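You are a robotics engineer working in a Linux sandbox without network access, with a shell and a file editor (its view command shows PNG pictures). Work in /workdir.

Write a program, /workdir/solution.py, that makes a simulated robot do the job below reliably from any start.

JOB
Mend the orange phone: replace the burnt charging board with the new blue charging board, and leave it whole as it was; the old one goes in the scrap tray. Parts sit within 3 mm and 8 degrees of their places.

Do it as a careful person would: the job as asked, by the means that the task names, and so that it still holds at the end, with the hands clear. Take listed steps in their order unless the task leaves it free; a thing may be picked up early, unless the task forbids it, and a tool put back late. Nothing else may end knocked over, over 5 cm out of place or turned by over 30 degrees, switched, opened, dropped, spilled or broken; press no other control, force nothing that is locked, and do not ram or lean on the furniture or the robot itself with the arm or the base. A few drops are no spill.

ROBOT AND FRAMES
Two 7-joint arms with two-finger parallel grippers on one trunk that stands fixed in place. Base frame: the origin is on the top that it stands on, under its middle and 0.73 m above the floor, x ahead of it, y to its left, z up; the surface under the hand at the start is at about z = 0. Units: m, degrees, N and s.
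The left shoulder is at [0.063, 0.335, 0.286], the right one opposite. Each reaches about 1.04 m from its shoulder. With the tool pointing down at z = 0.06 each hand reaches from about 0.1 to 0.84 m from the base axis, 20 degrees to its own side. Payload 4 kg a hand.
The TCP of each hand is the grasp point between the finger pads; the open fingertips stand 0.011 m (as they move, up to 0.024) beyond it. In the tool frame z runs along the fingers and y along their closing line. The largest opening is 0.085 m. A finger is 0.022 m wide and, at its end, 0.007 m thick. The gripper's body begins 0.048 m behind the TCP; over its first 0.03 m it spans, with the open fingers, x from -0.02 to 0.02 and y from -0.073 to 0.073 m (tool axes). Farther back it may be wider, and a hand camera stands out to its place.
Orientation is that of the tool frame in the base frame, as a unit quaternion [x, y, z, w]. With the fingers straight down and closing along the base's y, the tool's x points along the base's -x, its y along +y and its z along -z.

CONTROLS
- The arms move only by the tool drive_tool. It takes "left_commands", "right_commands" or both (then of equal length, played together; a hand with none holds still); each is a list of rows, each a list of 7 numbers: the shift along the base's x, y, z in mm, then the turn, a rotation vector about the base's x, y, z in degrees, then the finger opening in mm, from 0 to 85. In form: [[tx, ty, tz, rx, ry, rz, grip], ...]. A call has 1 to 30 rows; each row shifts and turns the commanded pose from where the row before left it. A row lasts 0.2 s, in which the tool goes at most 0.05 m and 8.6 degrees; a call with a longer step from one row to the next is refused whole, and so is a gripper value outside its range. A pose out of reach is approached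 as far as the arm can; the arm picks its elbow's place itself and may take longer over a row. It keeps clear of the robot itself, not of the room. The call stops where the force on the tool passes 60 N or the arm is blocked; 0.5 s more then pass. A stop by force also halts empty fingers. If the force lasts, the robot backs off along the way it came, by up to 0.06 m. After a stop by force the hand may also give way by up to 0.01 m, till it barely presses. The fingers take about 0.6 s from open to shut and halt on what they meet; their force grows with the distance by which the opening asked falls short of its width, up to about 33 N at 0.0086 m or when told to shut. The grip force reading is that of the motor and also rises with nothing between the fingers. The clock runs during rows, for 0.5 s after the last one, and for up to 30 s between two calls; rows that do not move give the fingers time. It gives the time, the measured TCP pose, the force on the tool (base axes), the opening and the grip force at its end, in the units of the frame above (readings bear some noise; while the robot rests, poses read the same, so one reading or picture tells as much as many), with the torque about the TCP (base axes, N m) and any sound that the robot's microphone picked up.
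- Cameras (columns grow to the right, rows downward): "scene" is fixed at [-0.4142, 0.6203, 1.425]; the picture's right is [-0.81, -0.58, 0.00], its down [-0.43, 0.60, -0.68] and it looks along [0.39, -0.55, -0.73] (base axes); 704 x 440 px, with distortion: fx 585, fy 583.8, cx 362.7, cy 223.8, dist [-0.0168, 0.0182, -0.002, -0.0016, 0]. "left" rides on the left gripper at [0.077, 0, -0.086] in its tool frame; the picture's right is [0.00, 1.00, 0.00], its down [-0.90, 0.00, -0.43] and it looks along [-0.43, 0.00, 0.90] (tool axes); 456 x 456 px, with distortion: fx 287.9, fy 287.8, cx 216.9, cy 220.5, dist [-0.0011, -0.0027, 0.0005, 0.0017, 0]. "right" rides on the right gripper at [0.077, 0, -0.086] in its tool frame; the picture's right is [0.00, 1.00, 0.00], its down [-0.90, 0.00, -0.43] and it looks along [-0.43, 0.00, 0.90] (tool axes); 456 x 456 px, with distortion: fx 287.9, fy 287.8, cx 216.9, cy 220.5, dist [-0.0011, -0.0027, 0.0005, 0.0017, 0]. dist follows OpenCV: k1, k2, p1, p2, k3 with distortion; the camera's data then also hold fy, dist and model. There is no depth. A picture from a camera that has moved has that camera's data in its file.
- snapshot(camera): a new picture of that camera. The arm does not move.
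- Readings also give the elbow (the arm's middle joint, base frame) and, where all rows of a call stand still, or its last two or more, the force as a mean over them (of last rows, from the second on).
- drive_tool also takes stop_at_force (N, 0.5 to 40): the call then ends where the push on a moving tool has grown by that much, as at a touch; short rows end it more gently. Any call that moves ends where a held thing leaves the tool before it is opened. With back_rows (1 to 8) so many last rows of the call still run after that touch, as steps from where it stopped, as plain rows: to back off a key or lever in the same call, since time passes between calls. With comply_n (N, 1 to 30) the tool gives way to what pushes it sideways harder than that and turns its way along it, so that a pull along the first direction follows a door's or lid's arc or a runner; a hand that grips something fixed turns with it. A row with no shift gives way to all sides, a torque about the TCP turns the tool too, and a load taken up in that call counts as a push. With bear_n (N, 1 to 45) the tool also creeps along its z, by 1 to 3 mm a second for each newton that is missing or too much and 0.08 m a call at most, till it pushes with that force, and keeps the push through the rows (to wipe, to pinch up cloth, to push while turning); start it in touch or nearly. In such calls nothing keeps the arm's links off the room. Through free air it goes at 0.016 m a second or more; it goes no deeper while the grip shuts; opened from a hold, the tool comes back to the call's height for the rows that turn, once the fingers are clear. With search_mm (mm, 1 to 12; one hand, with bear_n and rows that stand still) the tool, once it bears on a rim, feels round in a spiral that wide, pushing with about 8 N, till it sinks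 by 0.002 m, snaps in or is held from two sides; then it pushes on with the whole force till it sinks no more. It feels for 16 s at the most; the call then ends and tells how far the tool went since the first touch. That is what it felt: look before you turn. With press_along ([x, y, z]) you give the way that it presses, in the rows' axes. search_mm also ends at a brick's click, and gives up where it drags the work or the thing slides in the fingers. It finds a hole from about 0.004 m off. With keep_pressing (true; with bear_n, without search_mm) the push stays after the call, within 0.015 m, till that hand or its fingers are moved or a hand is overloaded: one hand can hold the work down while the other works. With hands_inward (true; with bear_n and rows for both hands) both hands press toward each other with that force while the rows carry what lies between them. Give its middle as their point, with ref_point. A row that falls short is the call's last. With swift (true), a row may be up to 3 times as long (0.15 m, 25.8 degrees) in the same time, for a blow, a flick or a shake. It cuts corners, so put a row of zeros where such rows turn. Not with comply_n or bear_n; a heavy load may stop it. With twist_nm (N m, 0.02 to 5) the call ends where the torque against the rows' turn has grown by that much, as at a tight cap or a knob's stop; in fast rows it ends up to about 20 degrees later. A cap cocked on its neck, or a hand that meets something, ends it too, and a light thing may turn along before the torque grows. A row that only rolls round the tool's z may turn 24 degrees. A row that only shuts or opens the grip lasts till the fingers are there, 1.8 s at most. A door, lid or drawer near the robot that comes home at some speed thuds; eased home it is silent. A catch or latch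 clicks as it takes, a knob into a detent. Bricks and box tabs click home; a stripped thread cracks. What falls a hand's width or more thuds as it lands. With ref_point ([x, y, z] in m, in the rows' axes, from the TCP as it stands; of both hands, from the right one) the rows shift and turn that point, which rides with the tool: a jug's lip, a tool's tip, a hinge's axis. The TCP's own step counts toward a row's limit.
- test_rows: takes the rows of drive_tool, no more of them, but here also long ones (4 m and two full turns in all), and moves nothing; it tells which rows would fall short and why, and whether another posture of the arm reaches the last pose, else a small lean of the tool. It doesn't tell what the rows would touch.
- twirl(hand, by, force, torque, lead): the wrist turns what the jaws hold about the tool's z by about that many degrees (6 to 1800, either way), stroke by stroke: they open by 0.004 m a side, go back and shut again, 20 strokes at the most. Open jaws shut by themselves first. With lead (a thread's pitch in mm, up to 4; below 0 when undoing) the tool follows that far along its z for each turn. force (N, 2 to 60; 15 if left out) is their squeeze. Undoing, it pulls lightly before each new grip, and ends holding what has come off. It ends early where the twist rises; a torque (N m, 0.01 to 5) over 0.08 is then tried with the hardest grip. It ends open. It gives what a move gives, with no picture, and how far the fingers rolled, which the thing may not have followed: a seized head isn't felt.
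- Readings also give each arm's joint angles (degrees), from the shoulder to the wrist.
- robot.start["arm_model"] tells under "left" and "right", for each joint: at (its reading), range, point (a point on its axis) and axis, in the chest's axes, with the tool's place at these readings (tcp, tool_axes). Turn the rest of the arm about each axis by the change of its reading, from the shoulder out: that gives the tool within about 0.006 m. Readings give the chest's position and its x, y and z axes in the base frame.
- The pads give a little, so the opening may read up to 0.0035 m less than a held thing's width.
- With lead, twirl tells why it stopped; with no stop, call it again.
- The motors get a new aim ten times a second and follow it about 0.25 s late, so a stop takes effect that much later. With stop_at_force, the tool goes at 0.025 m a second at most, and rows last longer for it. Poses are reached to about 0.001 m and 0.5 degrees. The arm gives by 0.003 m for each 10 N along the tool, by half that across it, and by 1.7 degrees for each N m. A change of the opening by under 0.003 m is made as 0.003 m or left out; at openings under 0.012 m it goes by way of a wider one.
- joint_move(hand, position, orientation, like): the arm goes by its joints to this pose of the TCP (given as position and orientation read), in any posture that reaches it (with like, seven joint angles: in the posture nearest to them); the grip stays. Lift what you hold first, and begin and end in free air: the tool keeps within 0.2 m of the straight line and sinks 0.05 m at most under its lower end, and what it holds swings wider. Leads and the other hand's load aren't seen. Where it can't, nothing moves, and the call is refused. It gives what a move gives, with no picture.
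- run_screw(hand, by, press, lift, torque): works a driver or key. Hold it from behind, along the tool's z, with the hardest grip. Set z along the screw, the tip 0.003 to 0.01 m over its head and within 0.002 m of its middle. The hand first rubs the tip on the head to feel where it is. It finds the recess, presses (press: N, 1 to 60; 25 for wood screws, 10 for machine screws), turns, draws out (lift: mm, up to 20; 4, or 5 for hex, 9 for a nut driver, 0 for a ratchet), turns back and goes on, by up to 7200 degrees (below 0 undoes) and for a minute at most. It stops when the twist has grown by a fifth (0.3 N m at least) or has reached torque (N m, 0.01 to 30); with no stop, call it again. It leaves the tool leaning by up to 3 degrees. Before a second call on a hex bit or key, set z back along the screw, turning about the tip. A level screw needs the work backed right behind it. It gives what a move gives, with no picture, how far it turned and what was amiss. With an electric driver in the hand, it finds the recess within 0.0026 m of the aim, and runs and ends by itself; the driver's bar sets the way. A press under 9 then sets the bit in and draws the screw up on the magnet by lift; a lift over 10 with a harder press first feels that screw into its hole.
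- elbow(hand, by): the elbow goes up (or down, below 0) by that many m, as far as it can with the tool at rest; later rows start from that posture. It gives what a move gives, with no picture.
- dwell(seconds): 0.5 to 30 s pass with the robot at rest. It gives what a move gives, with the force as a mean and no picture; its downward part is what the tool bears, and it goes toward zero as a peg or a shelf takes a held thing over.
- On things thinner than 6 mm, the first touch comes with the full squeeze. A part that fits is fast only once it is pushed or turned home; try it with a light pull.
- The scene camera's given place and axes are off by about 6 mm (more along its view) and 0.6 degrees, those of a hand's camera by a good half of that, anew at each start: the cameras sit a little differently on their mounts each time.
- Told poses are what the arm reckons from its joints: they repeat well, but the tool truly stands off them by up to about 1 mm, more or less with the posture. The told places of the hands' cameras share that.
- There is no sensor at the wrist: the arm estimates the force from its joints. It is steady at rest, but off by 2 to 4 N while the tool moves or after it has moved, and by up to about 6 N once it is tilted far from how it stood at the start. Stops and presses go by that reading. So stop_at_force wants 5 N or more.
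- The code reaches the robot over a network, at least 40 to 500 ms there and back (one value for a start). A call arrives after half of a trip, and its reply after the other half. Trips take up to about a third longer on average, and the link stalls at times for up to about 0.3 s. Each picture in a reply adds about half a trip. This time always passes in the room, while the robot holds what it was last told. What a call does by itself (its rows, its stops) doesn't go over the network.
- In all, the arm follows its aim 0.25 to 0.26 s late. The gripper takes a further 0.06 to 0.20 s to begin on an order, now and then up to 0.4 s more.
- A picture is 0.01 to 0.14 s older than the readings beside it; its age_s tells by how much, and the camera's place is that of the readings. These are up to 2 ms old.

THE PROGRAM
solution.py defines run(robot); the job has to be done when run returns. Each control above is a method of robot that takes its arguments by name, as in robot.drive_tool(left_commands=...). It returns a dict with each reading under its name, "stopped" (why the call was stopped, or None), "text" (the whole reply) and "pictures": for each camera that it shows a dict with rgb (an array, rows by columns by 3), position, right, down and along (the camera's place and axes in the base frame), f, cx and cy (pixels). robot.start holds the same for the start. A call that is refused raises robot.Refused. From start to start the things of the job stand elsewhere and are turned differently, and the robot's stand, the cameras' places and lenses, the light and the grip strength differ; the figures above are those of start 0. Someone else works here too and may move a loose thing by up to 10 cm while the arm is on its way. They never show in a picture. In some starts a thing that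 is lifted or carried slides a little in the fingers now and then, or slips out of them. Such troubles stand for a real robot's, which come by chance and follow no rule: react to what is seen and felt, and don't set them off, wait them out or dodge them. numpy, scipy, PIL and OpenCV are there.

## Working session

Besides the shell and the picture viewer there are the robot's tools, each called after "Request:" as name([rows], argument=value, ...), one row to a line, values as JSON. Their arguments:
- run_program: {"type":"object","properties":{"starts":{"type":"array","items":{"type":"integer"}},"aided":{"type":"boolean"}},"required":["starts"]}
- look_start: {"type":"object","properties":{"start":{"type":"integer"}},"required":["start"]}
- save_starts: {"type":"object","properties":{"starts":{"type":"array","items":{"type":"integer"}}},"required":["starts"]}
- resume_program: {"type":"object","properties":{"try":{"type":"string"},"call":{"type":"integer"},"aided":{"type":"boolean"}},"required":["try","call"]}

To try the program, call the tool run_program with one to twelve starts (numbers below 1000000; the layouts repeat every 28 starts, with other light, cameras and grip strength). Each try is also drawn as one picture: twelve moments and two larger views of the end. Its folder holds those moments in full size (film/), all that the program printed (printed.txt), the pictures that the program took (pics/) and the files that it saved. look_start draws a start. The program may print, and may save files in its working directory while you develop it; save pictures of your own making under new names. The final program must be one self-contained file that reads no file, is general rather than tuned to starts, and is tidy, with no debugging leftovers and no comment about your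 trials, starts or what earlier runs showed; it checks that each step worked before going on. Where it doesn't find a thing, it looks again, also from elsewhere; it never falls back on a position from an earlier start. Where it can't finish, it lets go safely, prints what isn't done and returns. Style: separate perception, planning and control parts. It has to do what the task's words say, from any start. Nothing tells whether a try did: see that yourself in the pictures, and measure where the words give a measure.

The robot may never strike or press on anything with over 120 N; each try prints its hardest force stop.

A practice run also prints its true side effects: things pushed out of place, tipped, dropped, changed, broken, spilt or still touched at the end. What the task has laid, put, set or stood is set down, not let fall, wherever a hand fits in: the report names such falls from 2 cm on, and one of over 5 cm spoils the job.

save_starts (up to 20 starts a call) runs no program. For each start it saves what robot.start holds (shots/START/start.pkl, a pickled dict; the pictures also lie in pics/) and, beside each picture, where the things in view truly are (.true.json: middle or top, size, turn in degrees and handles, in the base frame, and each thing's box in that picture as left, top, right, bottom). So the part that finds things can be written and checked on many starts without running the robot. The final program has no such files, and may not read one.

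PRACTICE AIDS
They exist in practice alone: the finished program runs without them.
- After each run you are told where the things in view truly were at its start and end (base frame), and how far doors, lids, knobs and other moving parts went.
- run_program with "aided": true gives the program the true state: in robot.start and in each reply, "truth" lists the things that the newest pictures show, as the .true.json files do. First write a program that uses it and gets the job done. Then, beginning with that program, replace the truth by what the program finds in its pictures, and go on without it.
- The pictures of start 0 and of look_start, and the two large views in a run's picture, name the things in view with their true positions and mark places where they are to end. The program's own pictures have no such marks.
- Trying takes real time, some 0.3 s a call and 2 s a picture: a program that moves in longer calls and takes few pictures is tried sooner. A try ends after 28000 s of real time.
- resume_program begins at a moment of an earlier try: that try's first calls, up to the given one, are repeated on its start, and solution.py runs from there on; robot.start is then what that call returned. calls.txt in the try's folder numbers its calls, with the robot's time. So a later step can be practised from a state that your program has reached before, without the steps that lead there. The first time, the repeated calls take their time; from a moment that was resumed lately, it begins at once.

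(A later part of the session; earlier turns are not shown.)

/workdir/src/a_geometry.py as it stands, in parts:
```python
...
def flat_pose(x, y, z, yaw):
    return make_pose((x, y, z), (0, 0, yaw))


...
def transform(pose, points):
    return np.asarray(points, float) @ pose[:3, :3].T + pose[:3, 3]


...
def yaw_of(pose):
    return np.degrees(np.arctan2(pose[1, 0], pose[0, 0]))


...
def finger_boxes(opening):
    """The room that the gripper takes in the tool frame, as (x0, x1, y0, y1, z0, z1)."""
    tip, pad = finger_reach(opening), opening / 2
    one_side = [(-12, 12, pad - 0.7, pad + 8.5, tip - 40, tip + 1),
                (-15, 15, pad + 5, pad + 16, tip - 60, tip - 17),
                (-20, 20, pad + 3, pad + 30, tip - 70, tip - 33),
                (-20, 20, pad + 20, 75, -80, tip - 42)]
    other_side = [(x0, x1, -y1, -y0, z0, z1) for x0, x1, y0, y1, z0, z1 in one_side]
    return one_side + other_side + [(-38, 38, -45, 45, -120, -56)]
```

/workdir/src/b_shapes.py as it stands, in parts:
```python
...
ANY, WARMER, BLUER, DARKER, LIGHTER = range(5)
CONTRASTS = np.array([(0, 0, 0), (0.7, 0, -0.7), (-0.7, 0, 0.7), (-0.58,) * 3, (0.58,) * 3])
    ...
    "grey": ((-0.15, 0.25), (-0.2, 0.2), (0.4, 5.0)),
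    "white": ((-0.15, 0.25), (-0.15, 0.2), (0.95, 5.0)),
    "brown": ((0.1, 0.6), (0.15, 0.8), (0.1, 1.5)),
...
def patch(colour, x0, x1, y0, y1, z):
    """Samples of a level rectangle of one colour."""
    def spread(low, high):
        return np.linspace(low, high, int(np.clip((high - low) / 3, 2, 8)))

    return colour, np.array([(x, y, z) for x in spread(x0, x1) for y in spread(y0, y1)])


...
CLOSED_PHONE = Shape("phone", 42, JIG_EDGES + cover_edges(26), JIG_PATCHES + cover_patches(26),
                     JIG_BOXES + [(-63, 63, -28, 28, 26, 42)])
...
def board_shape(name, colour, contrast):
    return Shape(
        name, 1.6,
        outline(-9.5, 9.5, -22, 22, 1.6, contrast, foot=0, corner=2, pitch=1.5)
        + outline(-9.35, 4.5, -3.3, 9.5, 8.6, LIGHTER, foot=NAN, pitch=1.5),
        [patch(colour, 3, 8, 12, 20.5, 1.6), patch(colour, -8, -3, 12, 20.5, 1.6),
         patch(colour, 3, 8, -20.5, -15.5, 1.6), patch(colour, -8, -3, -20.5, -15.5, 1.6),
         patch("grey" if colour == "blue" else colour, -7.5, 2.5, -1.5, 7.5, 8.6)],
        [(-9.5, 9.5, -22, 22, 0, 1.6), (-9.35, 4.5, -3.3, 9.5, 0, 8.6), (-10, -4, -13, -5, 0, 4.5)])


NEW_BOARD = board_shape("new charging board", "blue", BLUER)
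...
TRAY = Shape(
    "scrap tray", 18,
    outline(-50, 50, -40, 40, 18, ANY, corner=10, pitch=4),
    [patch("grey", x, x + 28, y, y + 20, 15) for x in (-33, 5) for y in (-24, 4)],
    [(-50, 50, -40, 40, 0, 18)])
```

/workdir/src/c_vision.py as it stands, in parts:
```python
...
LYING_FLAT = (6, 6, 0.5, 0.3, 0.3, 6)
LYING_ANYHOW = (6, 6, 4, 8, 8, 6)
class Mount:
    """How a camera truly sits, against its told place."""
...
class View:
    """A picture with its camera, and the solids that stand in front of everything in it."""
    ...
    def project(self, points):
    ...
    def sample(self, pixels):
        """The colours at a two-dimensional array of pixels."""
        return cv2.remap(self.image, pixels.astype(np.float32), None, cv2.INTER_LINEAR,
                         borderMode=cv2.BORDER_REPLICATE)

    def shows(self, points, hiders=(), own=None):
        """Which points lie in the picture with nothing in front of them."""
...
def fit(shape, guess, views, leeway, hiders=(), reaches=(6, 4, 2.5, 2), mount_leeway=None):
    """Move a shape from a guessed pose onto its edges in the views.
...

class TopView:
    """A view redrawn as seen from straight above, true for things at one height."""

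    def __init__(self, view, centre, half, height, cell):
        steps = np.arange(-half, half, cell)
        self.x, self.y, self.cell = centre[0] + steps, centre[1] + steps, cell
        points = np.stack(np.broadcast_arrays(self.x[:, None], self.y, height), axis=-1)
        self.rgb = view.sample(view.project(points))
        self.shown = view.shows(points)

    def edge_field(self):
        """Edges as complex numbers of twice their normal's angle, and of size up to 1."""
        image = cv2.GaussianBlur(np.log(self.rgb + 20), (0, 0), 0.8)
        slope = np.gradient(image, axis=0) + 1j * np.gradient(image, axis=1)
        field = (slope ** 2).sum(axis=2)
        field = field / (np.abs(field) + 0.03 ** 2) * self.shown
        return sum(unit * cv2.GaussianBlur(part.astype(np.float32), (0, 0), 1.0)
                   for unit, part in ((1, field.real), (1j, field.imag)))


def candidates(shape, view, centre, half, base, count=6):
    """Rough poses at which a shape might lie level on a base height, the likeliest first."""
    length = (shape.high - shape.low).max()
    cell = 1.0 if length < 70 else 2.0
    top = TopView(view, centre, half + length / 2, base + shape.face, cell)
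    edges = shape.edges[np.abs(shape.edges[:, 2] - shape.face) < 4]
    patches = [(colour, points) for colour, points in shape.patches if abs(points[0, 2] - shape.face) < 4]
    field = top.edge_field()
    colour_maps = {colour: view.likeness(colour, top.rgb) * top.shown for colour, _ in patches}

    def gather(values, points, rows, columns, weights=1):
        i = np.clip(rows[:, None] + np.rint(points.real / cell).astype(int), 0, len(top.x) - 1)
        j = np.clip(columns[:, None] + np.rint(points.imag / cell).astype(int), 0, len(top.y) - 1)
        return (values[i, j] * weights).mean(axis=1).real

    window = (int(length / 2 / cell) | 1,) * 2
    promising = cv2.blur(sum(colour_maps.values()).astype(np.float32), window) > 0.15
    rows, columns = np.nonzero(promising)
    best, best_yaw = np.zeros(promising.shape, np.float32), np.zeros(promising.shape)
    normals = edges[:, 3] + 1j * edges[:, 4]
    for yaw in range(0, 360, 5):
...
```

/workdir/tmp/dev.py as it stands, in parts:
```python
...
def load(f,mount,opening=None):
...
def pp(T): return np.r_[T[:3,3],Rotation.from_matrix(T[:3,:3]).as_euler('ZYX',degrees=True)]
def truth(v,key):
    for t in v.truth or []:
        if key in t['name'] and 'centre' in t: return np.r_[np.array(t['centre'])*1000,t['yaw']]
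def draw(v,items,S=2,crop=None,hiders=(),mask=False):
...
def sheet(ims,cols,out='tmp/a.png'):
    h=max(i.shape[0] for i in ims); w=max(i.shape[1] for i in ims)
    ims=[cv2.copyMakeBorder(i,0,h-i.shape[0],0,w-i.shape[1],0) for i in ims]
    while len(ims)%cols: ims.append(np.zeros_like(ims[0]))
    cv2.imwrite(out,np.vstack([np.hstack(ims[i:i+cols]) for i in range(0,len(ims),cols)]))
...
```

View /workdir/tmp/a.png

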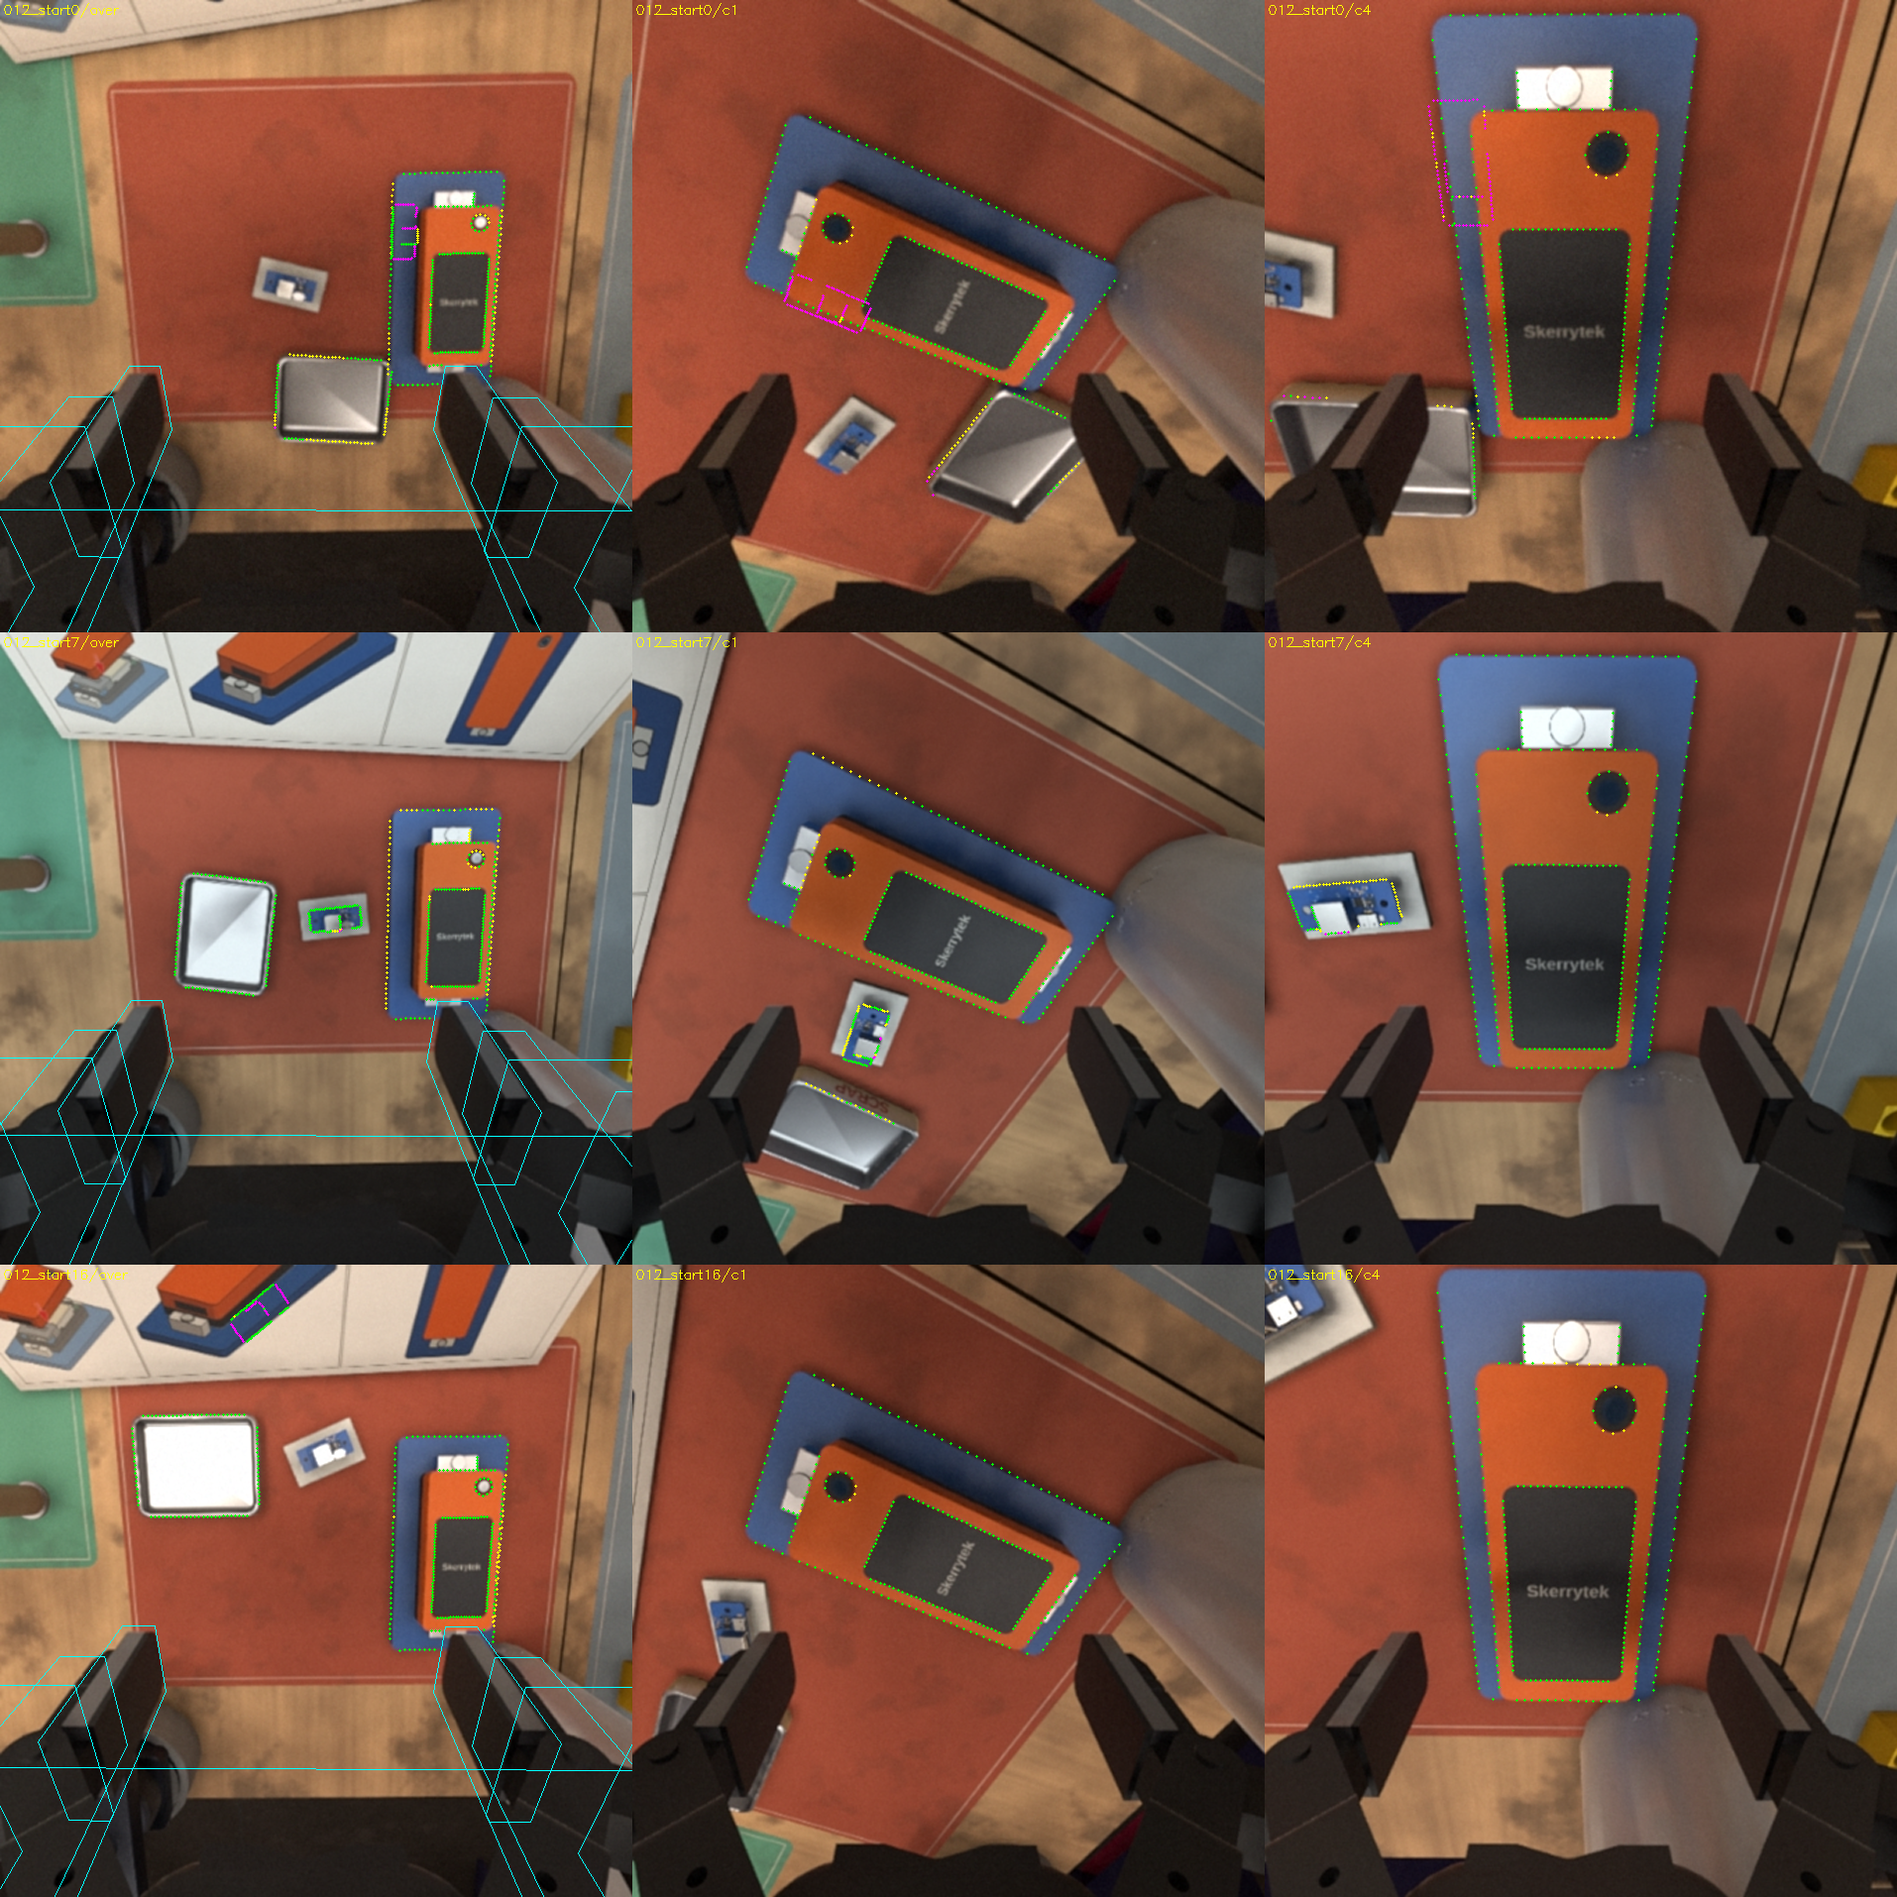

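```bash
cd /workdir; python - <<'EOF'
s=open('src/c_vision.py').read()
i=s.index('class TopView:')
s=s[:i]+'''class TopView:
    """A view redrawn as seen from straight above, true for things at one height."""

    def __init__(self, view, centre, half, height, cell, hiders=()):
        steps = np.arange(-half, half, cell)
        self.x, self.y, self.cell = centre[0] + steps, centre[1] + steps, cell
        self.points = np.stack(np.broadcast_arrays(self.x[:, None], self.y, height), axis=-1)
        self.rgb = view.sample(view.project(self.points))
        self.shown = view.shows(self.points, hiders)

    def edge_field(self, contrast):
        """Edges as complex numbers of size up to 1, at their outward normal's angle, or at
        twice that where the contrast may go either way."""
        image = cv2.GaussianBlur(np.log(self.rgb + 20), (0, 0), 0.8)
        slope = np.gradient(image, axis=0) + 1j * np.gradient(image, axis=1)
        if contrast == ANY:
            field, faint = (slope ** 2).sum(axis=2), 0.03 ** 2
        else:
            field, faint = -slope @ CONTRASTS[contrast], 0.02
        field *= self.shown / (np.abs(field) + faint)
        return cv2.GaussianBlur(field.real, (0, 0), 1) + 1j * cv2.GaussianBlur(field.imag, (0, 0), 1)


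def candidates(shape, view, centre, half, base, hiders=(), count=5):
    """Rough poses at which a shape might lie level on a base height, the likeliest first."""
    length = (shape.high - shape.low).max()
    cell = 1.0 if length < 55 else 2.0
    tops = {z: TopView(view, centre, half + length / 2, base + z, cell, hiders)
            for z in {shape.face, *(points[0, 2] for _, points in shape.patches)}}
    top = tops[shape.face]
    likeness = {(colour, z): view.likeness(colour, tops[z].rgb) * tops[z].shown
                for colour, z in {(colour, points[0, 2]) for colour, points in shape.patches}}
    edges = shape.edges[np.abs(shape.edges[:, 2] - shape.face) < 1]
    fields = {contrast: top.edge_field(contrast) for contrast in set(edges[:, 6].astype(int))}

    def gather(values, cells, points, turn, weights=1):
        offsets = turn * (points[:, 0] + 1j * points[:, 1]) / cell
        i = np.clip(cells[:, :1] + np.rint(offsets.real).astype(int), 0, len(top.x) - 1)
        j = np.clip(cells[:, 1:] + np.rint(offsets.imag).astype(int), 0, len(top.y) - 1)
        return (values[i, j] * weights).real

    window = np.ones((int(length / cell) | 1,) * 2, np.uint8)
    near = [cv2.dilate(np.uint8(values > 0.5), window) for values in likeness.values()]
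    promising = np.argwhere(np.all(near, axis=0))
    best, best_yaw = np.zeros(top.shown.shape, np.float32), np.zeros(top.shown.shape)
    for yaw in range(0, 360, 5):
        turn, cells, colours = np.exp(1j * np.radians(yaw)), promising, np.ones(len(promising))
        for colour, points in shape.patches:
            colours = colours * (0.25 + 0.75 * gather(likeness[colour, points[0, 2]], cells,
                                                      points[::1 + len(points) // 8], turn).mean(axis=1))
            cells, colours = cells[colours > 0.07], colours[colours > 0.07]
        support = 0
        for contrast, field in fields.items():
            some = edges[edges[:, 6] == contrast]
            normals = np.conj(turn * (some[:, 3] + 1j * some[:, 4])) ** (2 if contrast == ANY else 1)
            support += gather(field, cells, some, turn, normals).sum(axis=1) / len(edges)
        score = support * colours ** 0.5
        better = score > best[tuple(cells.T)]
        best[tuple(cells[better].T)], best_yaw[tuple(cells[better].T)] = score[better], yaw
    peaks = np.argwhere((best == cv2.dilate(best, np.ones((9, 9)))) & (best > 0.04))
    peaks = sorted(peaks, key=lambda peak: -best[tuple(peak)])[:count]
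    return [flat_pose(top.x[i], top.y[j], base, best_yaw[i, j] + flip)
            for i, j in peaks for flip in (0, 180)]


def merit(sighting):
    return sighting.score * min(1, sighting.seen / 0.6)


def search(shape, view, centre, half, base, hiders=(), leeway=LYING_FLAT):
    """The best sighting of a shape within a square about a centre, or None."""
    return max((fit(shape, pose, [view], leeway, hiders, reaches=(4, 2.5, 2))
                for pose in candidates(shape, view, centre, half, base, hiders)), key=merit, default=None)


'''
open('src/c_vision.py','w').write(s)
s=open('src/a_geometry.py').read()
s=s.replace("[(-38, 38, -45, 45, -120, -56)]","[(-20, 20, -45, 45, -120, -48)]")
open('src/a_geometry.py','w').write(s)
s=open('src/b_shapes.py').read()
s=s.replace('''    "white":''','''    "metal": ((-0.2, 0.3), (-0.2, 0.25), (0.2, 5.0)),
    "white":''').replace('"grey" if colour == "blue" else colour','"metal" if colour == "blue" else colour').replace('patch("grey", x, x + 28','patch("metal", x, x + 28')
open('src/b_shapes.py','w').write(s)
EOF
cat > tmp/t2.py <<'EOF'
exec(open('/workdir/tmp/dev.py').read())
ims=[]
for s in (0,3,5,7,12,16):
    m=Mount(); D=f'runs/012_start{s}/'
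    o=load(D+'over.pkl',m); t=time.time()
    g=search(CLOSED_PHONE,o,(200,-150),250,0,leeway=LYING_ANYHOW); print(s,'over',pp(g.pose),round(g.score,2),round(g.seen,2),round(time.time()-t,1))
    vs=[load(D+f'c{i}.pkl',m) for i in range(5)]
    g=fit(CLOSED_PHONE,flat_pose(*g.pose[:2,3],0,yaw_of(g.pose)),vs,(10,10,.2,.1,.1,3),reaches=(20,14,8,5,3,2,2),mount_leeway=(5,5,5,.6,.6,.6))
    for sh,base,key in ((TRAY,0,'scrap tray'),(NEW_BOARD,14,'new blue')):
        t=time.time(); k=search(sh,o,(200,-150),200,base); print('  ',sh.name,pp(k.pose),round(k.score,2),round(k.seen,2),truth(o,key),round(time.time()-t,1))
    for n in ('n0','n1'):
        v=load(D+n+'.pkl',m,22); k2=fit(NEW_BOARD,k.pose,[v],LYING_FLAT);  k3=fit(NEW_BOARD,k.pose,[v],LYING_ANYHOW); print('     ',n,pp(k2.pose),round(k2.score,2),round(k2.seen,2),pp(k3.pose),round(k3.score,2))
    ims.append(draw(v,[(NEW_BOARD,k2.pose)],4,(217,250,70),mask=True))
sheet(ims,3)
for s in range(0,40):
    st=pickle.load(open(f'shots/{s}/start.pkl','rb')); v=View(st['pictures']['scene'],Mount()); t=time.time()
    g=search(CLOSED_PHONE,v,(300,0),500,0); print(s, g and (pp(g.pose)[[0,1,3]],round(g.score,2)),round(time.time()-t,1),end='; ')
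EOF
python tmp/t2.py
```

```text
0 over [ 195.87 -275.93   -1.3     0.41   -0.1    -1.7 ] 0.87 0.94 0.5
   scrap tray [  93.79 -176.19   -0.57   85.21   -0.02   -0.45] 0.66 1.0 [  91. -177.    9.  -93.] 1.4
   new charging board [ 265.4  -236.9    14.04   90.23    0.01   -0.  ] 0.31 0.85 [ 195. -141.   18. -105.] 0.9
      n0 [ 263.02 -234.3    14.02   90.2     0.01   -0.  ] 0.46 0.11 [ 263.44 -235.37   12.94   90.3     1.19   -1.2 ] 0.48
      n1 [ 265.4  -236.9    14.04   90.23    0.01   -0.  ] 0.0 0.0 [ 265.4  -236.9    14.04   90.23    0.01   -0.  ] 0.0
3 over [ 196.33 -277.31    5.27   -0.08   -0.14   -1.66] 0.91 0.93 0.7
   scrap tray [ 107.42 -168.33   -0.88  143.69    0.26   -0.34] 0.77 1.0 [ 105. -167.    9.  -36.] 1.7
   new charging board [ 221.77 -238.61   13.94   88.97    0.02   -0.  ] 0.33 0.86 [ 280. -169.   18.  -72.] 1.0
      n0 [ 222.94 -237.17   13.93   90.25    0.02    0.  ] 0.5 0.44 [ 222.04 -237.11   12.66   90.47   -7.46   -0.24] 0.56
      n1 [ 221.79 -236.13   13.92   89.4     0.02    0.  ] 0.35 0.13 [ 221.79 -236.95   13.12   89.28    0.56    0.61] 0.35
5 over [ 200.   -282.45    4.3    -0.04   -0.24   -1.6 ] 0.81 0.96 0.5
   scrap tray [ 135.08 -166.11   -0.44  104.06    0.     -0.12] 0.99 1.0 [ 134. -166.    9.  104.] 1.3
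   new charging board [ 207.99 -236.95   13.95   90.42    0.02   -0.  ] 0.3 0.85 [ 268. -135.   18. -120.] 0.8
      n0 [ 209.18 -235.15   13.84   89.05   -0.06   -0.02] 0.36 0.67 [ 210.8  -235.45   12.55   82.82   -6.22    6.25] 0.54
      n1 [ 206.67 -234.06   13.89   90.44    0.01    0.  ] 0.4 0.51 [ 206.76 -235.31   14.42   90.54    9.79   -0.31] 0.56
7 over [ 195.51 -275.93   -4.66   -0.1     0.03   -1.49] 0.87 0.94 0.7
   scrap tray [186.2  -85.83  -0.07 172.06  -0.02   0.05] 0.99 1.0 [184. -85.   9.  -8.] 2.9
   new charging board [ 199.   -181.69   13.85    5.1     0.02    0.  ] 0.92 0.85 [ 197. -181.   18.  -84.] 1.2
      n0 [ 198.37 -181.76   13.66    5.58    0.02    0.02] 0.92 0.93 [ 198.41 -182.08   13.03    5.58   -0.1    -0.29] 0.92
      n1 [ 198.66 -182.1    13.25    5.45   -0.04    0.01] 0.84 0.8 [ 198.83 -182.99   11.84    5.55   -0.95   -0.89] 0.93
12 over [ 196.12 -278.68    7.07   -0.11    0.12   -1.66] 0.86 0.92 0.5
   scrap tray [ 318.59 -196.56   -0.9   -62.55    0.18   -0.17] 0.72 1.0 [ 320. -196.    9.  -63.] 1.8
   new charging board [ 207.49 -167.31   13.92  -19.11    0.03   -0.01] 0.94 0.85 [ 207. -168.   18. -109.] 0.9
      n0 [ 206.17 -167.63   13.65  -18.71    0.02   -0.08] 0.86 0.93 [ 206.01 -168.41   12.08  -18.72   -0.8    -1.43] 0.88
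      n1 [ 206.21 -167.54   13.39  -18.71   -0.05   -0.03] 0.88 0.88 [ 206.1  -168.14   12.44  -18.64   -1.28   -0.65] 0.93
16 over [ 196.38 -276.99    0.67   -0.4    -0.02   -1.34] 0.89 0.93 0.7
   scrap tray [266.46 -66.11  -0.5   89.62   0.11   0.02] 0.99 1.0 [265. -65.   9. -90.] 1.8
   new charging board [ 384.01 -125.99   13.94 -144.28   -0.04    0.01] 0.43 0.86 [ 276. -170.   18.  -67.] 1.1
      n0 [ 383.62 -125.45   13.94 -144.33   -0.04    0.01] 0.01 0.82 [ 383.72 -125.61   13.69 -144.29   -0.     -0.24] 0.01
      n1 [ 384.31 -126.4    13.95 -144.25   -0.04    0.01] 0.0 0.51 [ 382.9  -124.43   13.16 -143.8    -0.85    0.05] 0.0
0 (array([ 216.51, -269.6 ,    0.46]), np.float64(0.67)) 0.8; 1 (array([ 202.13, -252.27,    0.1 ]), np.float64(0.83)) 0.8; 2 (array([ 180.88, -296.41,    0.48]), np.float64(0.64)) 0.8; 3 (array([ 190.27, -276.93,   -1.  ]), np.float64(0.75)) 0.7; 4 (array([ 192.74, -281.85,   -0.06]), np.float64(0.72)) 0.7; 5 (array([ 191.1 , -258.44,   -0.05]), np.float64(0.71)) 0.7; 6 None 0.8; 7 (array([ 194.66, -269.96,   -0.42]), np.float64(0.51)) 0.6; 8 (array([ 186.95, -260.3 ,   -0.2 ]), np.float64(0.94)) 0.8; 9 None 0.7; 10 (array([ 197.65, -274.24,    0.04]), np.float64(0.9)) 0.7; 11 (array([ 199.02, -267.77,    0.07]), np.float64(0.87)) 0.8; 12 (array([ 185.5 , -270.83,   -0.1 ]), np.float64(0.83)) 0.9; 13 (array([ 191.55, -274.38,   -0.06]), np.float64(0.95)) 0.7; 14 (array([ 192.4 , -275.62,    0.11]), np.float64(0.94)) 0.7; 15 None 0.6; 16 (array([ 204.85, -264.05,   -0.12]), np.float64(0.91)) 0.7; 17 (array([ 204.54, -283.  ,   -0.02]), np.float64(0.64)) 0.7; 18 (array([ 195.57, -275.52,   -0.42]), np.float64(0.65)) 0.7; 19 (array([ 200.53, -276.3 ,   -0.38]), np.float64(0.84)) 0.7; 20 (array([ 200.16, -275.4 ,    0.34]), np.float64(0.93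)) 0.7; 21 (array([ 183.28, -280.43,   -0.04]), np.float64(0.91)) 0.7; 22 (array([ 202.1 , -274.55,   -0.3 ]), np.float64(0.81)) 0.7; 23 (array([ 194.9 , -265.47,   -0.34]), np.float64(0.85)) 0.7; 24 (array([ 187.73, -267.26,   -0.06]), np.float64(0.81)) 0.7; 25 (array([ 194.64, -284.51,    0.64]), np.float64(0.8)) 0.7; 26 (array([ 190.38, -285.68,   -0.73]), np.float64(0.87)) 0.7; 27 (array([ 192.2 , -277.92,    0.66]), np.float64(0.7)) 0.8; 28 (array([ 197.69, -270.7 ,   -0.83]), np.float64(0.69)) 0.7; 29 (array([ 194.41, -275.84,    0.44]), np.float64(0.78)) 0.7; 30 (array([ 191.68, -279.65,   -0.88]), np.float64(0.75)) 0.7; 31 (array([ 191.02, -280.37,   -0.16]), np.float64(0.55)) 0.7; 32 (array([ 185.69, -285.77,   -0.41]), np.float64(0.93)) 0.7; 33 (array([ 187.5 , -262.72,   -0.55]), np.float64(0.75)) 0.7; 34 (array([ 187.68, -283.61,   -0.26]), np.float64(0.79)) 0.8; 35 (array([ 202.98, -263.67,    0.28]), np.float64(0.79)) 0.7; 36 None 0.8; 37 (array([ 206.57, -272.78,   -0.48]), np.float64(0.66)) 0.7; 38 (array([ 199.41, -288.76,   -0.34]), np.float64(0.85)) 0.8; 39 (array([ 199.18, -280.75,    0.91]), np.float64(0.77)) 0.8; 
```

View /workdir/tmp/a.png

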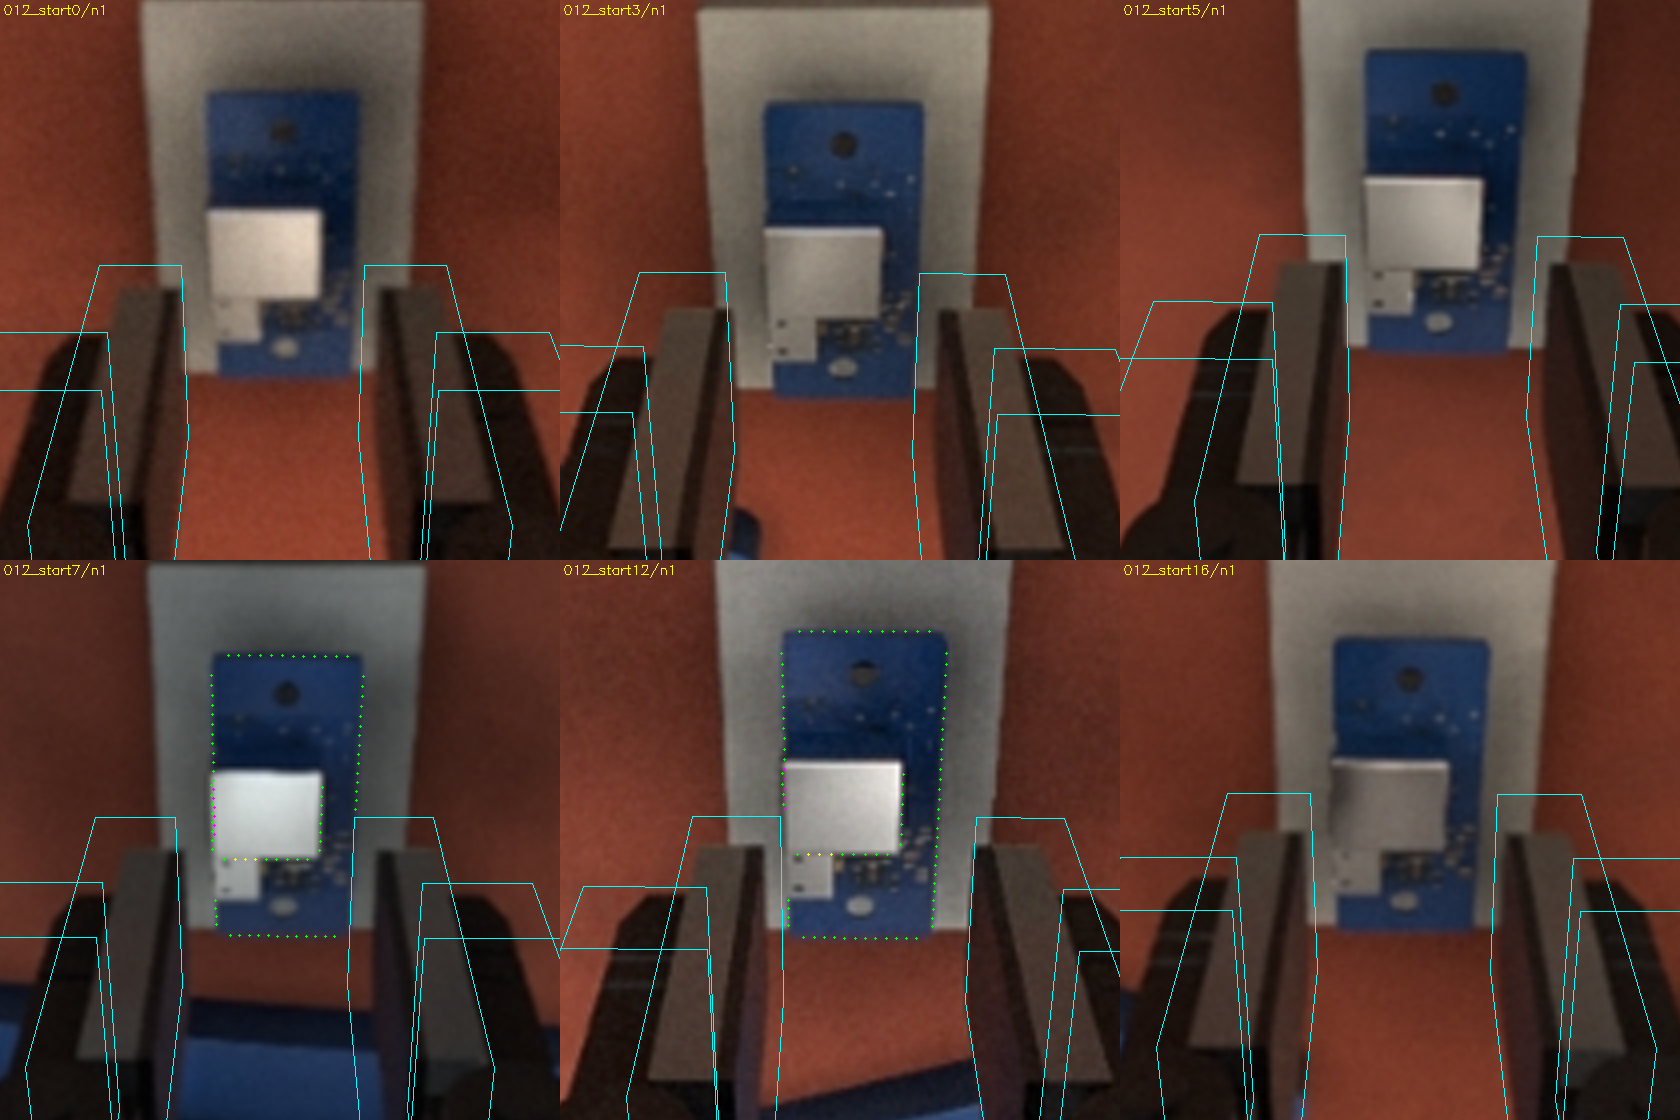

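```bash
cd /workdir; cat > tmp/t3.py <<'EOF'
exec(open('/workdir/tmp/dev.py').read())
ims=[]
for s in (0,3,5,7,12,16):
    m=Mount(); D=f'runs/012_start{s}/'
    o=load(D+'over.pkl',m); t=time.time()
    vs=[load(D+f'c{i}.pkl',m) for i in range(5)]
    g=fit(CLOSED_PHONE,flat_pose(195,-275,0,0),vs,(10,10,.2,.1,.1,3),reaches=(20,14,8,5,3,2,2),mount_leeway=(5,5,5,.6,.6,.6))
    tr=truth(o,'new blue'); k=fit(NEW_BOARD,flat_pose(tr[0],tr[1],14,tr[3]+90),[o],LYING_FLAT); print(s,pp(k.pose),k.score,o.brightness)
    for c,P in NEW_BOARD.patches:
        rgb=o.sample(o.project(transform(k.pose,P))[None])[0]; L=np.log(rgb+6); print('   ',c,np.median(np.c_[L[:,0]-L[:,1],L[:,1]-L[:,2],rgb.mean(1)/o.brightness],0),end='')
    print()
    u=o.project(k.pose[:3,3]); ims.append(draw(o,[(NEW_BOARD,k.pose)],6,(*u,35)))
sheet(ims,3)
EOF
python tmp/t3.py
```

```text
0 [ 196.44 -140.45   13.84  -14.66    0.01   -0.01] 0.6411626055089136 94.917274
    blue [-0.11 -0.22  0.96]    blue [-0.05 -0.16  0.96]    blue [-0.1  -0.23  0.97]    blue [-0.05 -0.16  1.03]    metal [0.07 0.07 2.18]
3 [ 281.68 -171.09   13.91   18.08   -0.01    0.01] 0.6924568770679582 89.24585
    blue [-0.1  -0.19  1.29]    blue [-0.07 -0.17  1.21]    blue [-0.14 -0.23  1.27]    blue [-0.08 -0.18  1.28]    metal [0.   0.02 2.74]
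5 [ 269.28 -134.68   13.96  -30.08    0.01   -0.01] 0.7934228712718759 83.73972
    blue [-0.14 -0.23  1.34]    blue [-0.09 -0.19  1.33]    blue [-0.12 -0.22  1.35]    blue [-0.08 -0.17  1.39]    metal [0.02 0.   2.76]
7 [ 199.   -181.68   13.85    5.1     0.02    0.  ] 0.9176970811326517 96.138336
    blue [-0.29 -0.36  0.92]    blue [-0.27 -0.34  0.89]    blue [-0.26 -0.36  0.96]    blue [-0.2  -0.28  1.02]    metal [-0.04 -0.01  1.68]
12 [ 207.5  -167.31   13.9   -19.05    0.03   -0.01] 0.9426817176561019 92.977356
    blue [-0.18 -0.3   1.14]    blue [-0.19 -0.28  1.  ]    blue [-0.19 -0.33  1.01]    blue [-0.16 -0.29  0.96]    metal [0.02 0.02 2.23]
16 [ 277.28 -170.76   13.88   22.36    0.01    0.02] 0.7560082266335094 96.75425
    blue [-0.1  -0.23  1.31]    blue [-0.07 -0.2   1.2 ]    blue [-0.11 -0.23  1.34]    blue [-0.08 -0.19  1.33]    metal [-0.    0.    2.62]
```

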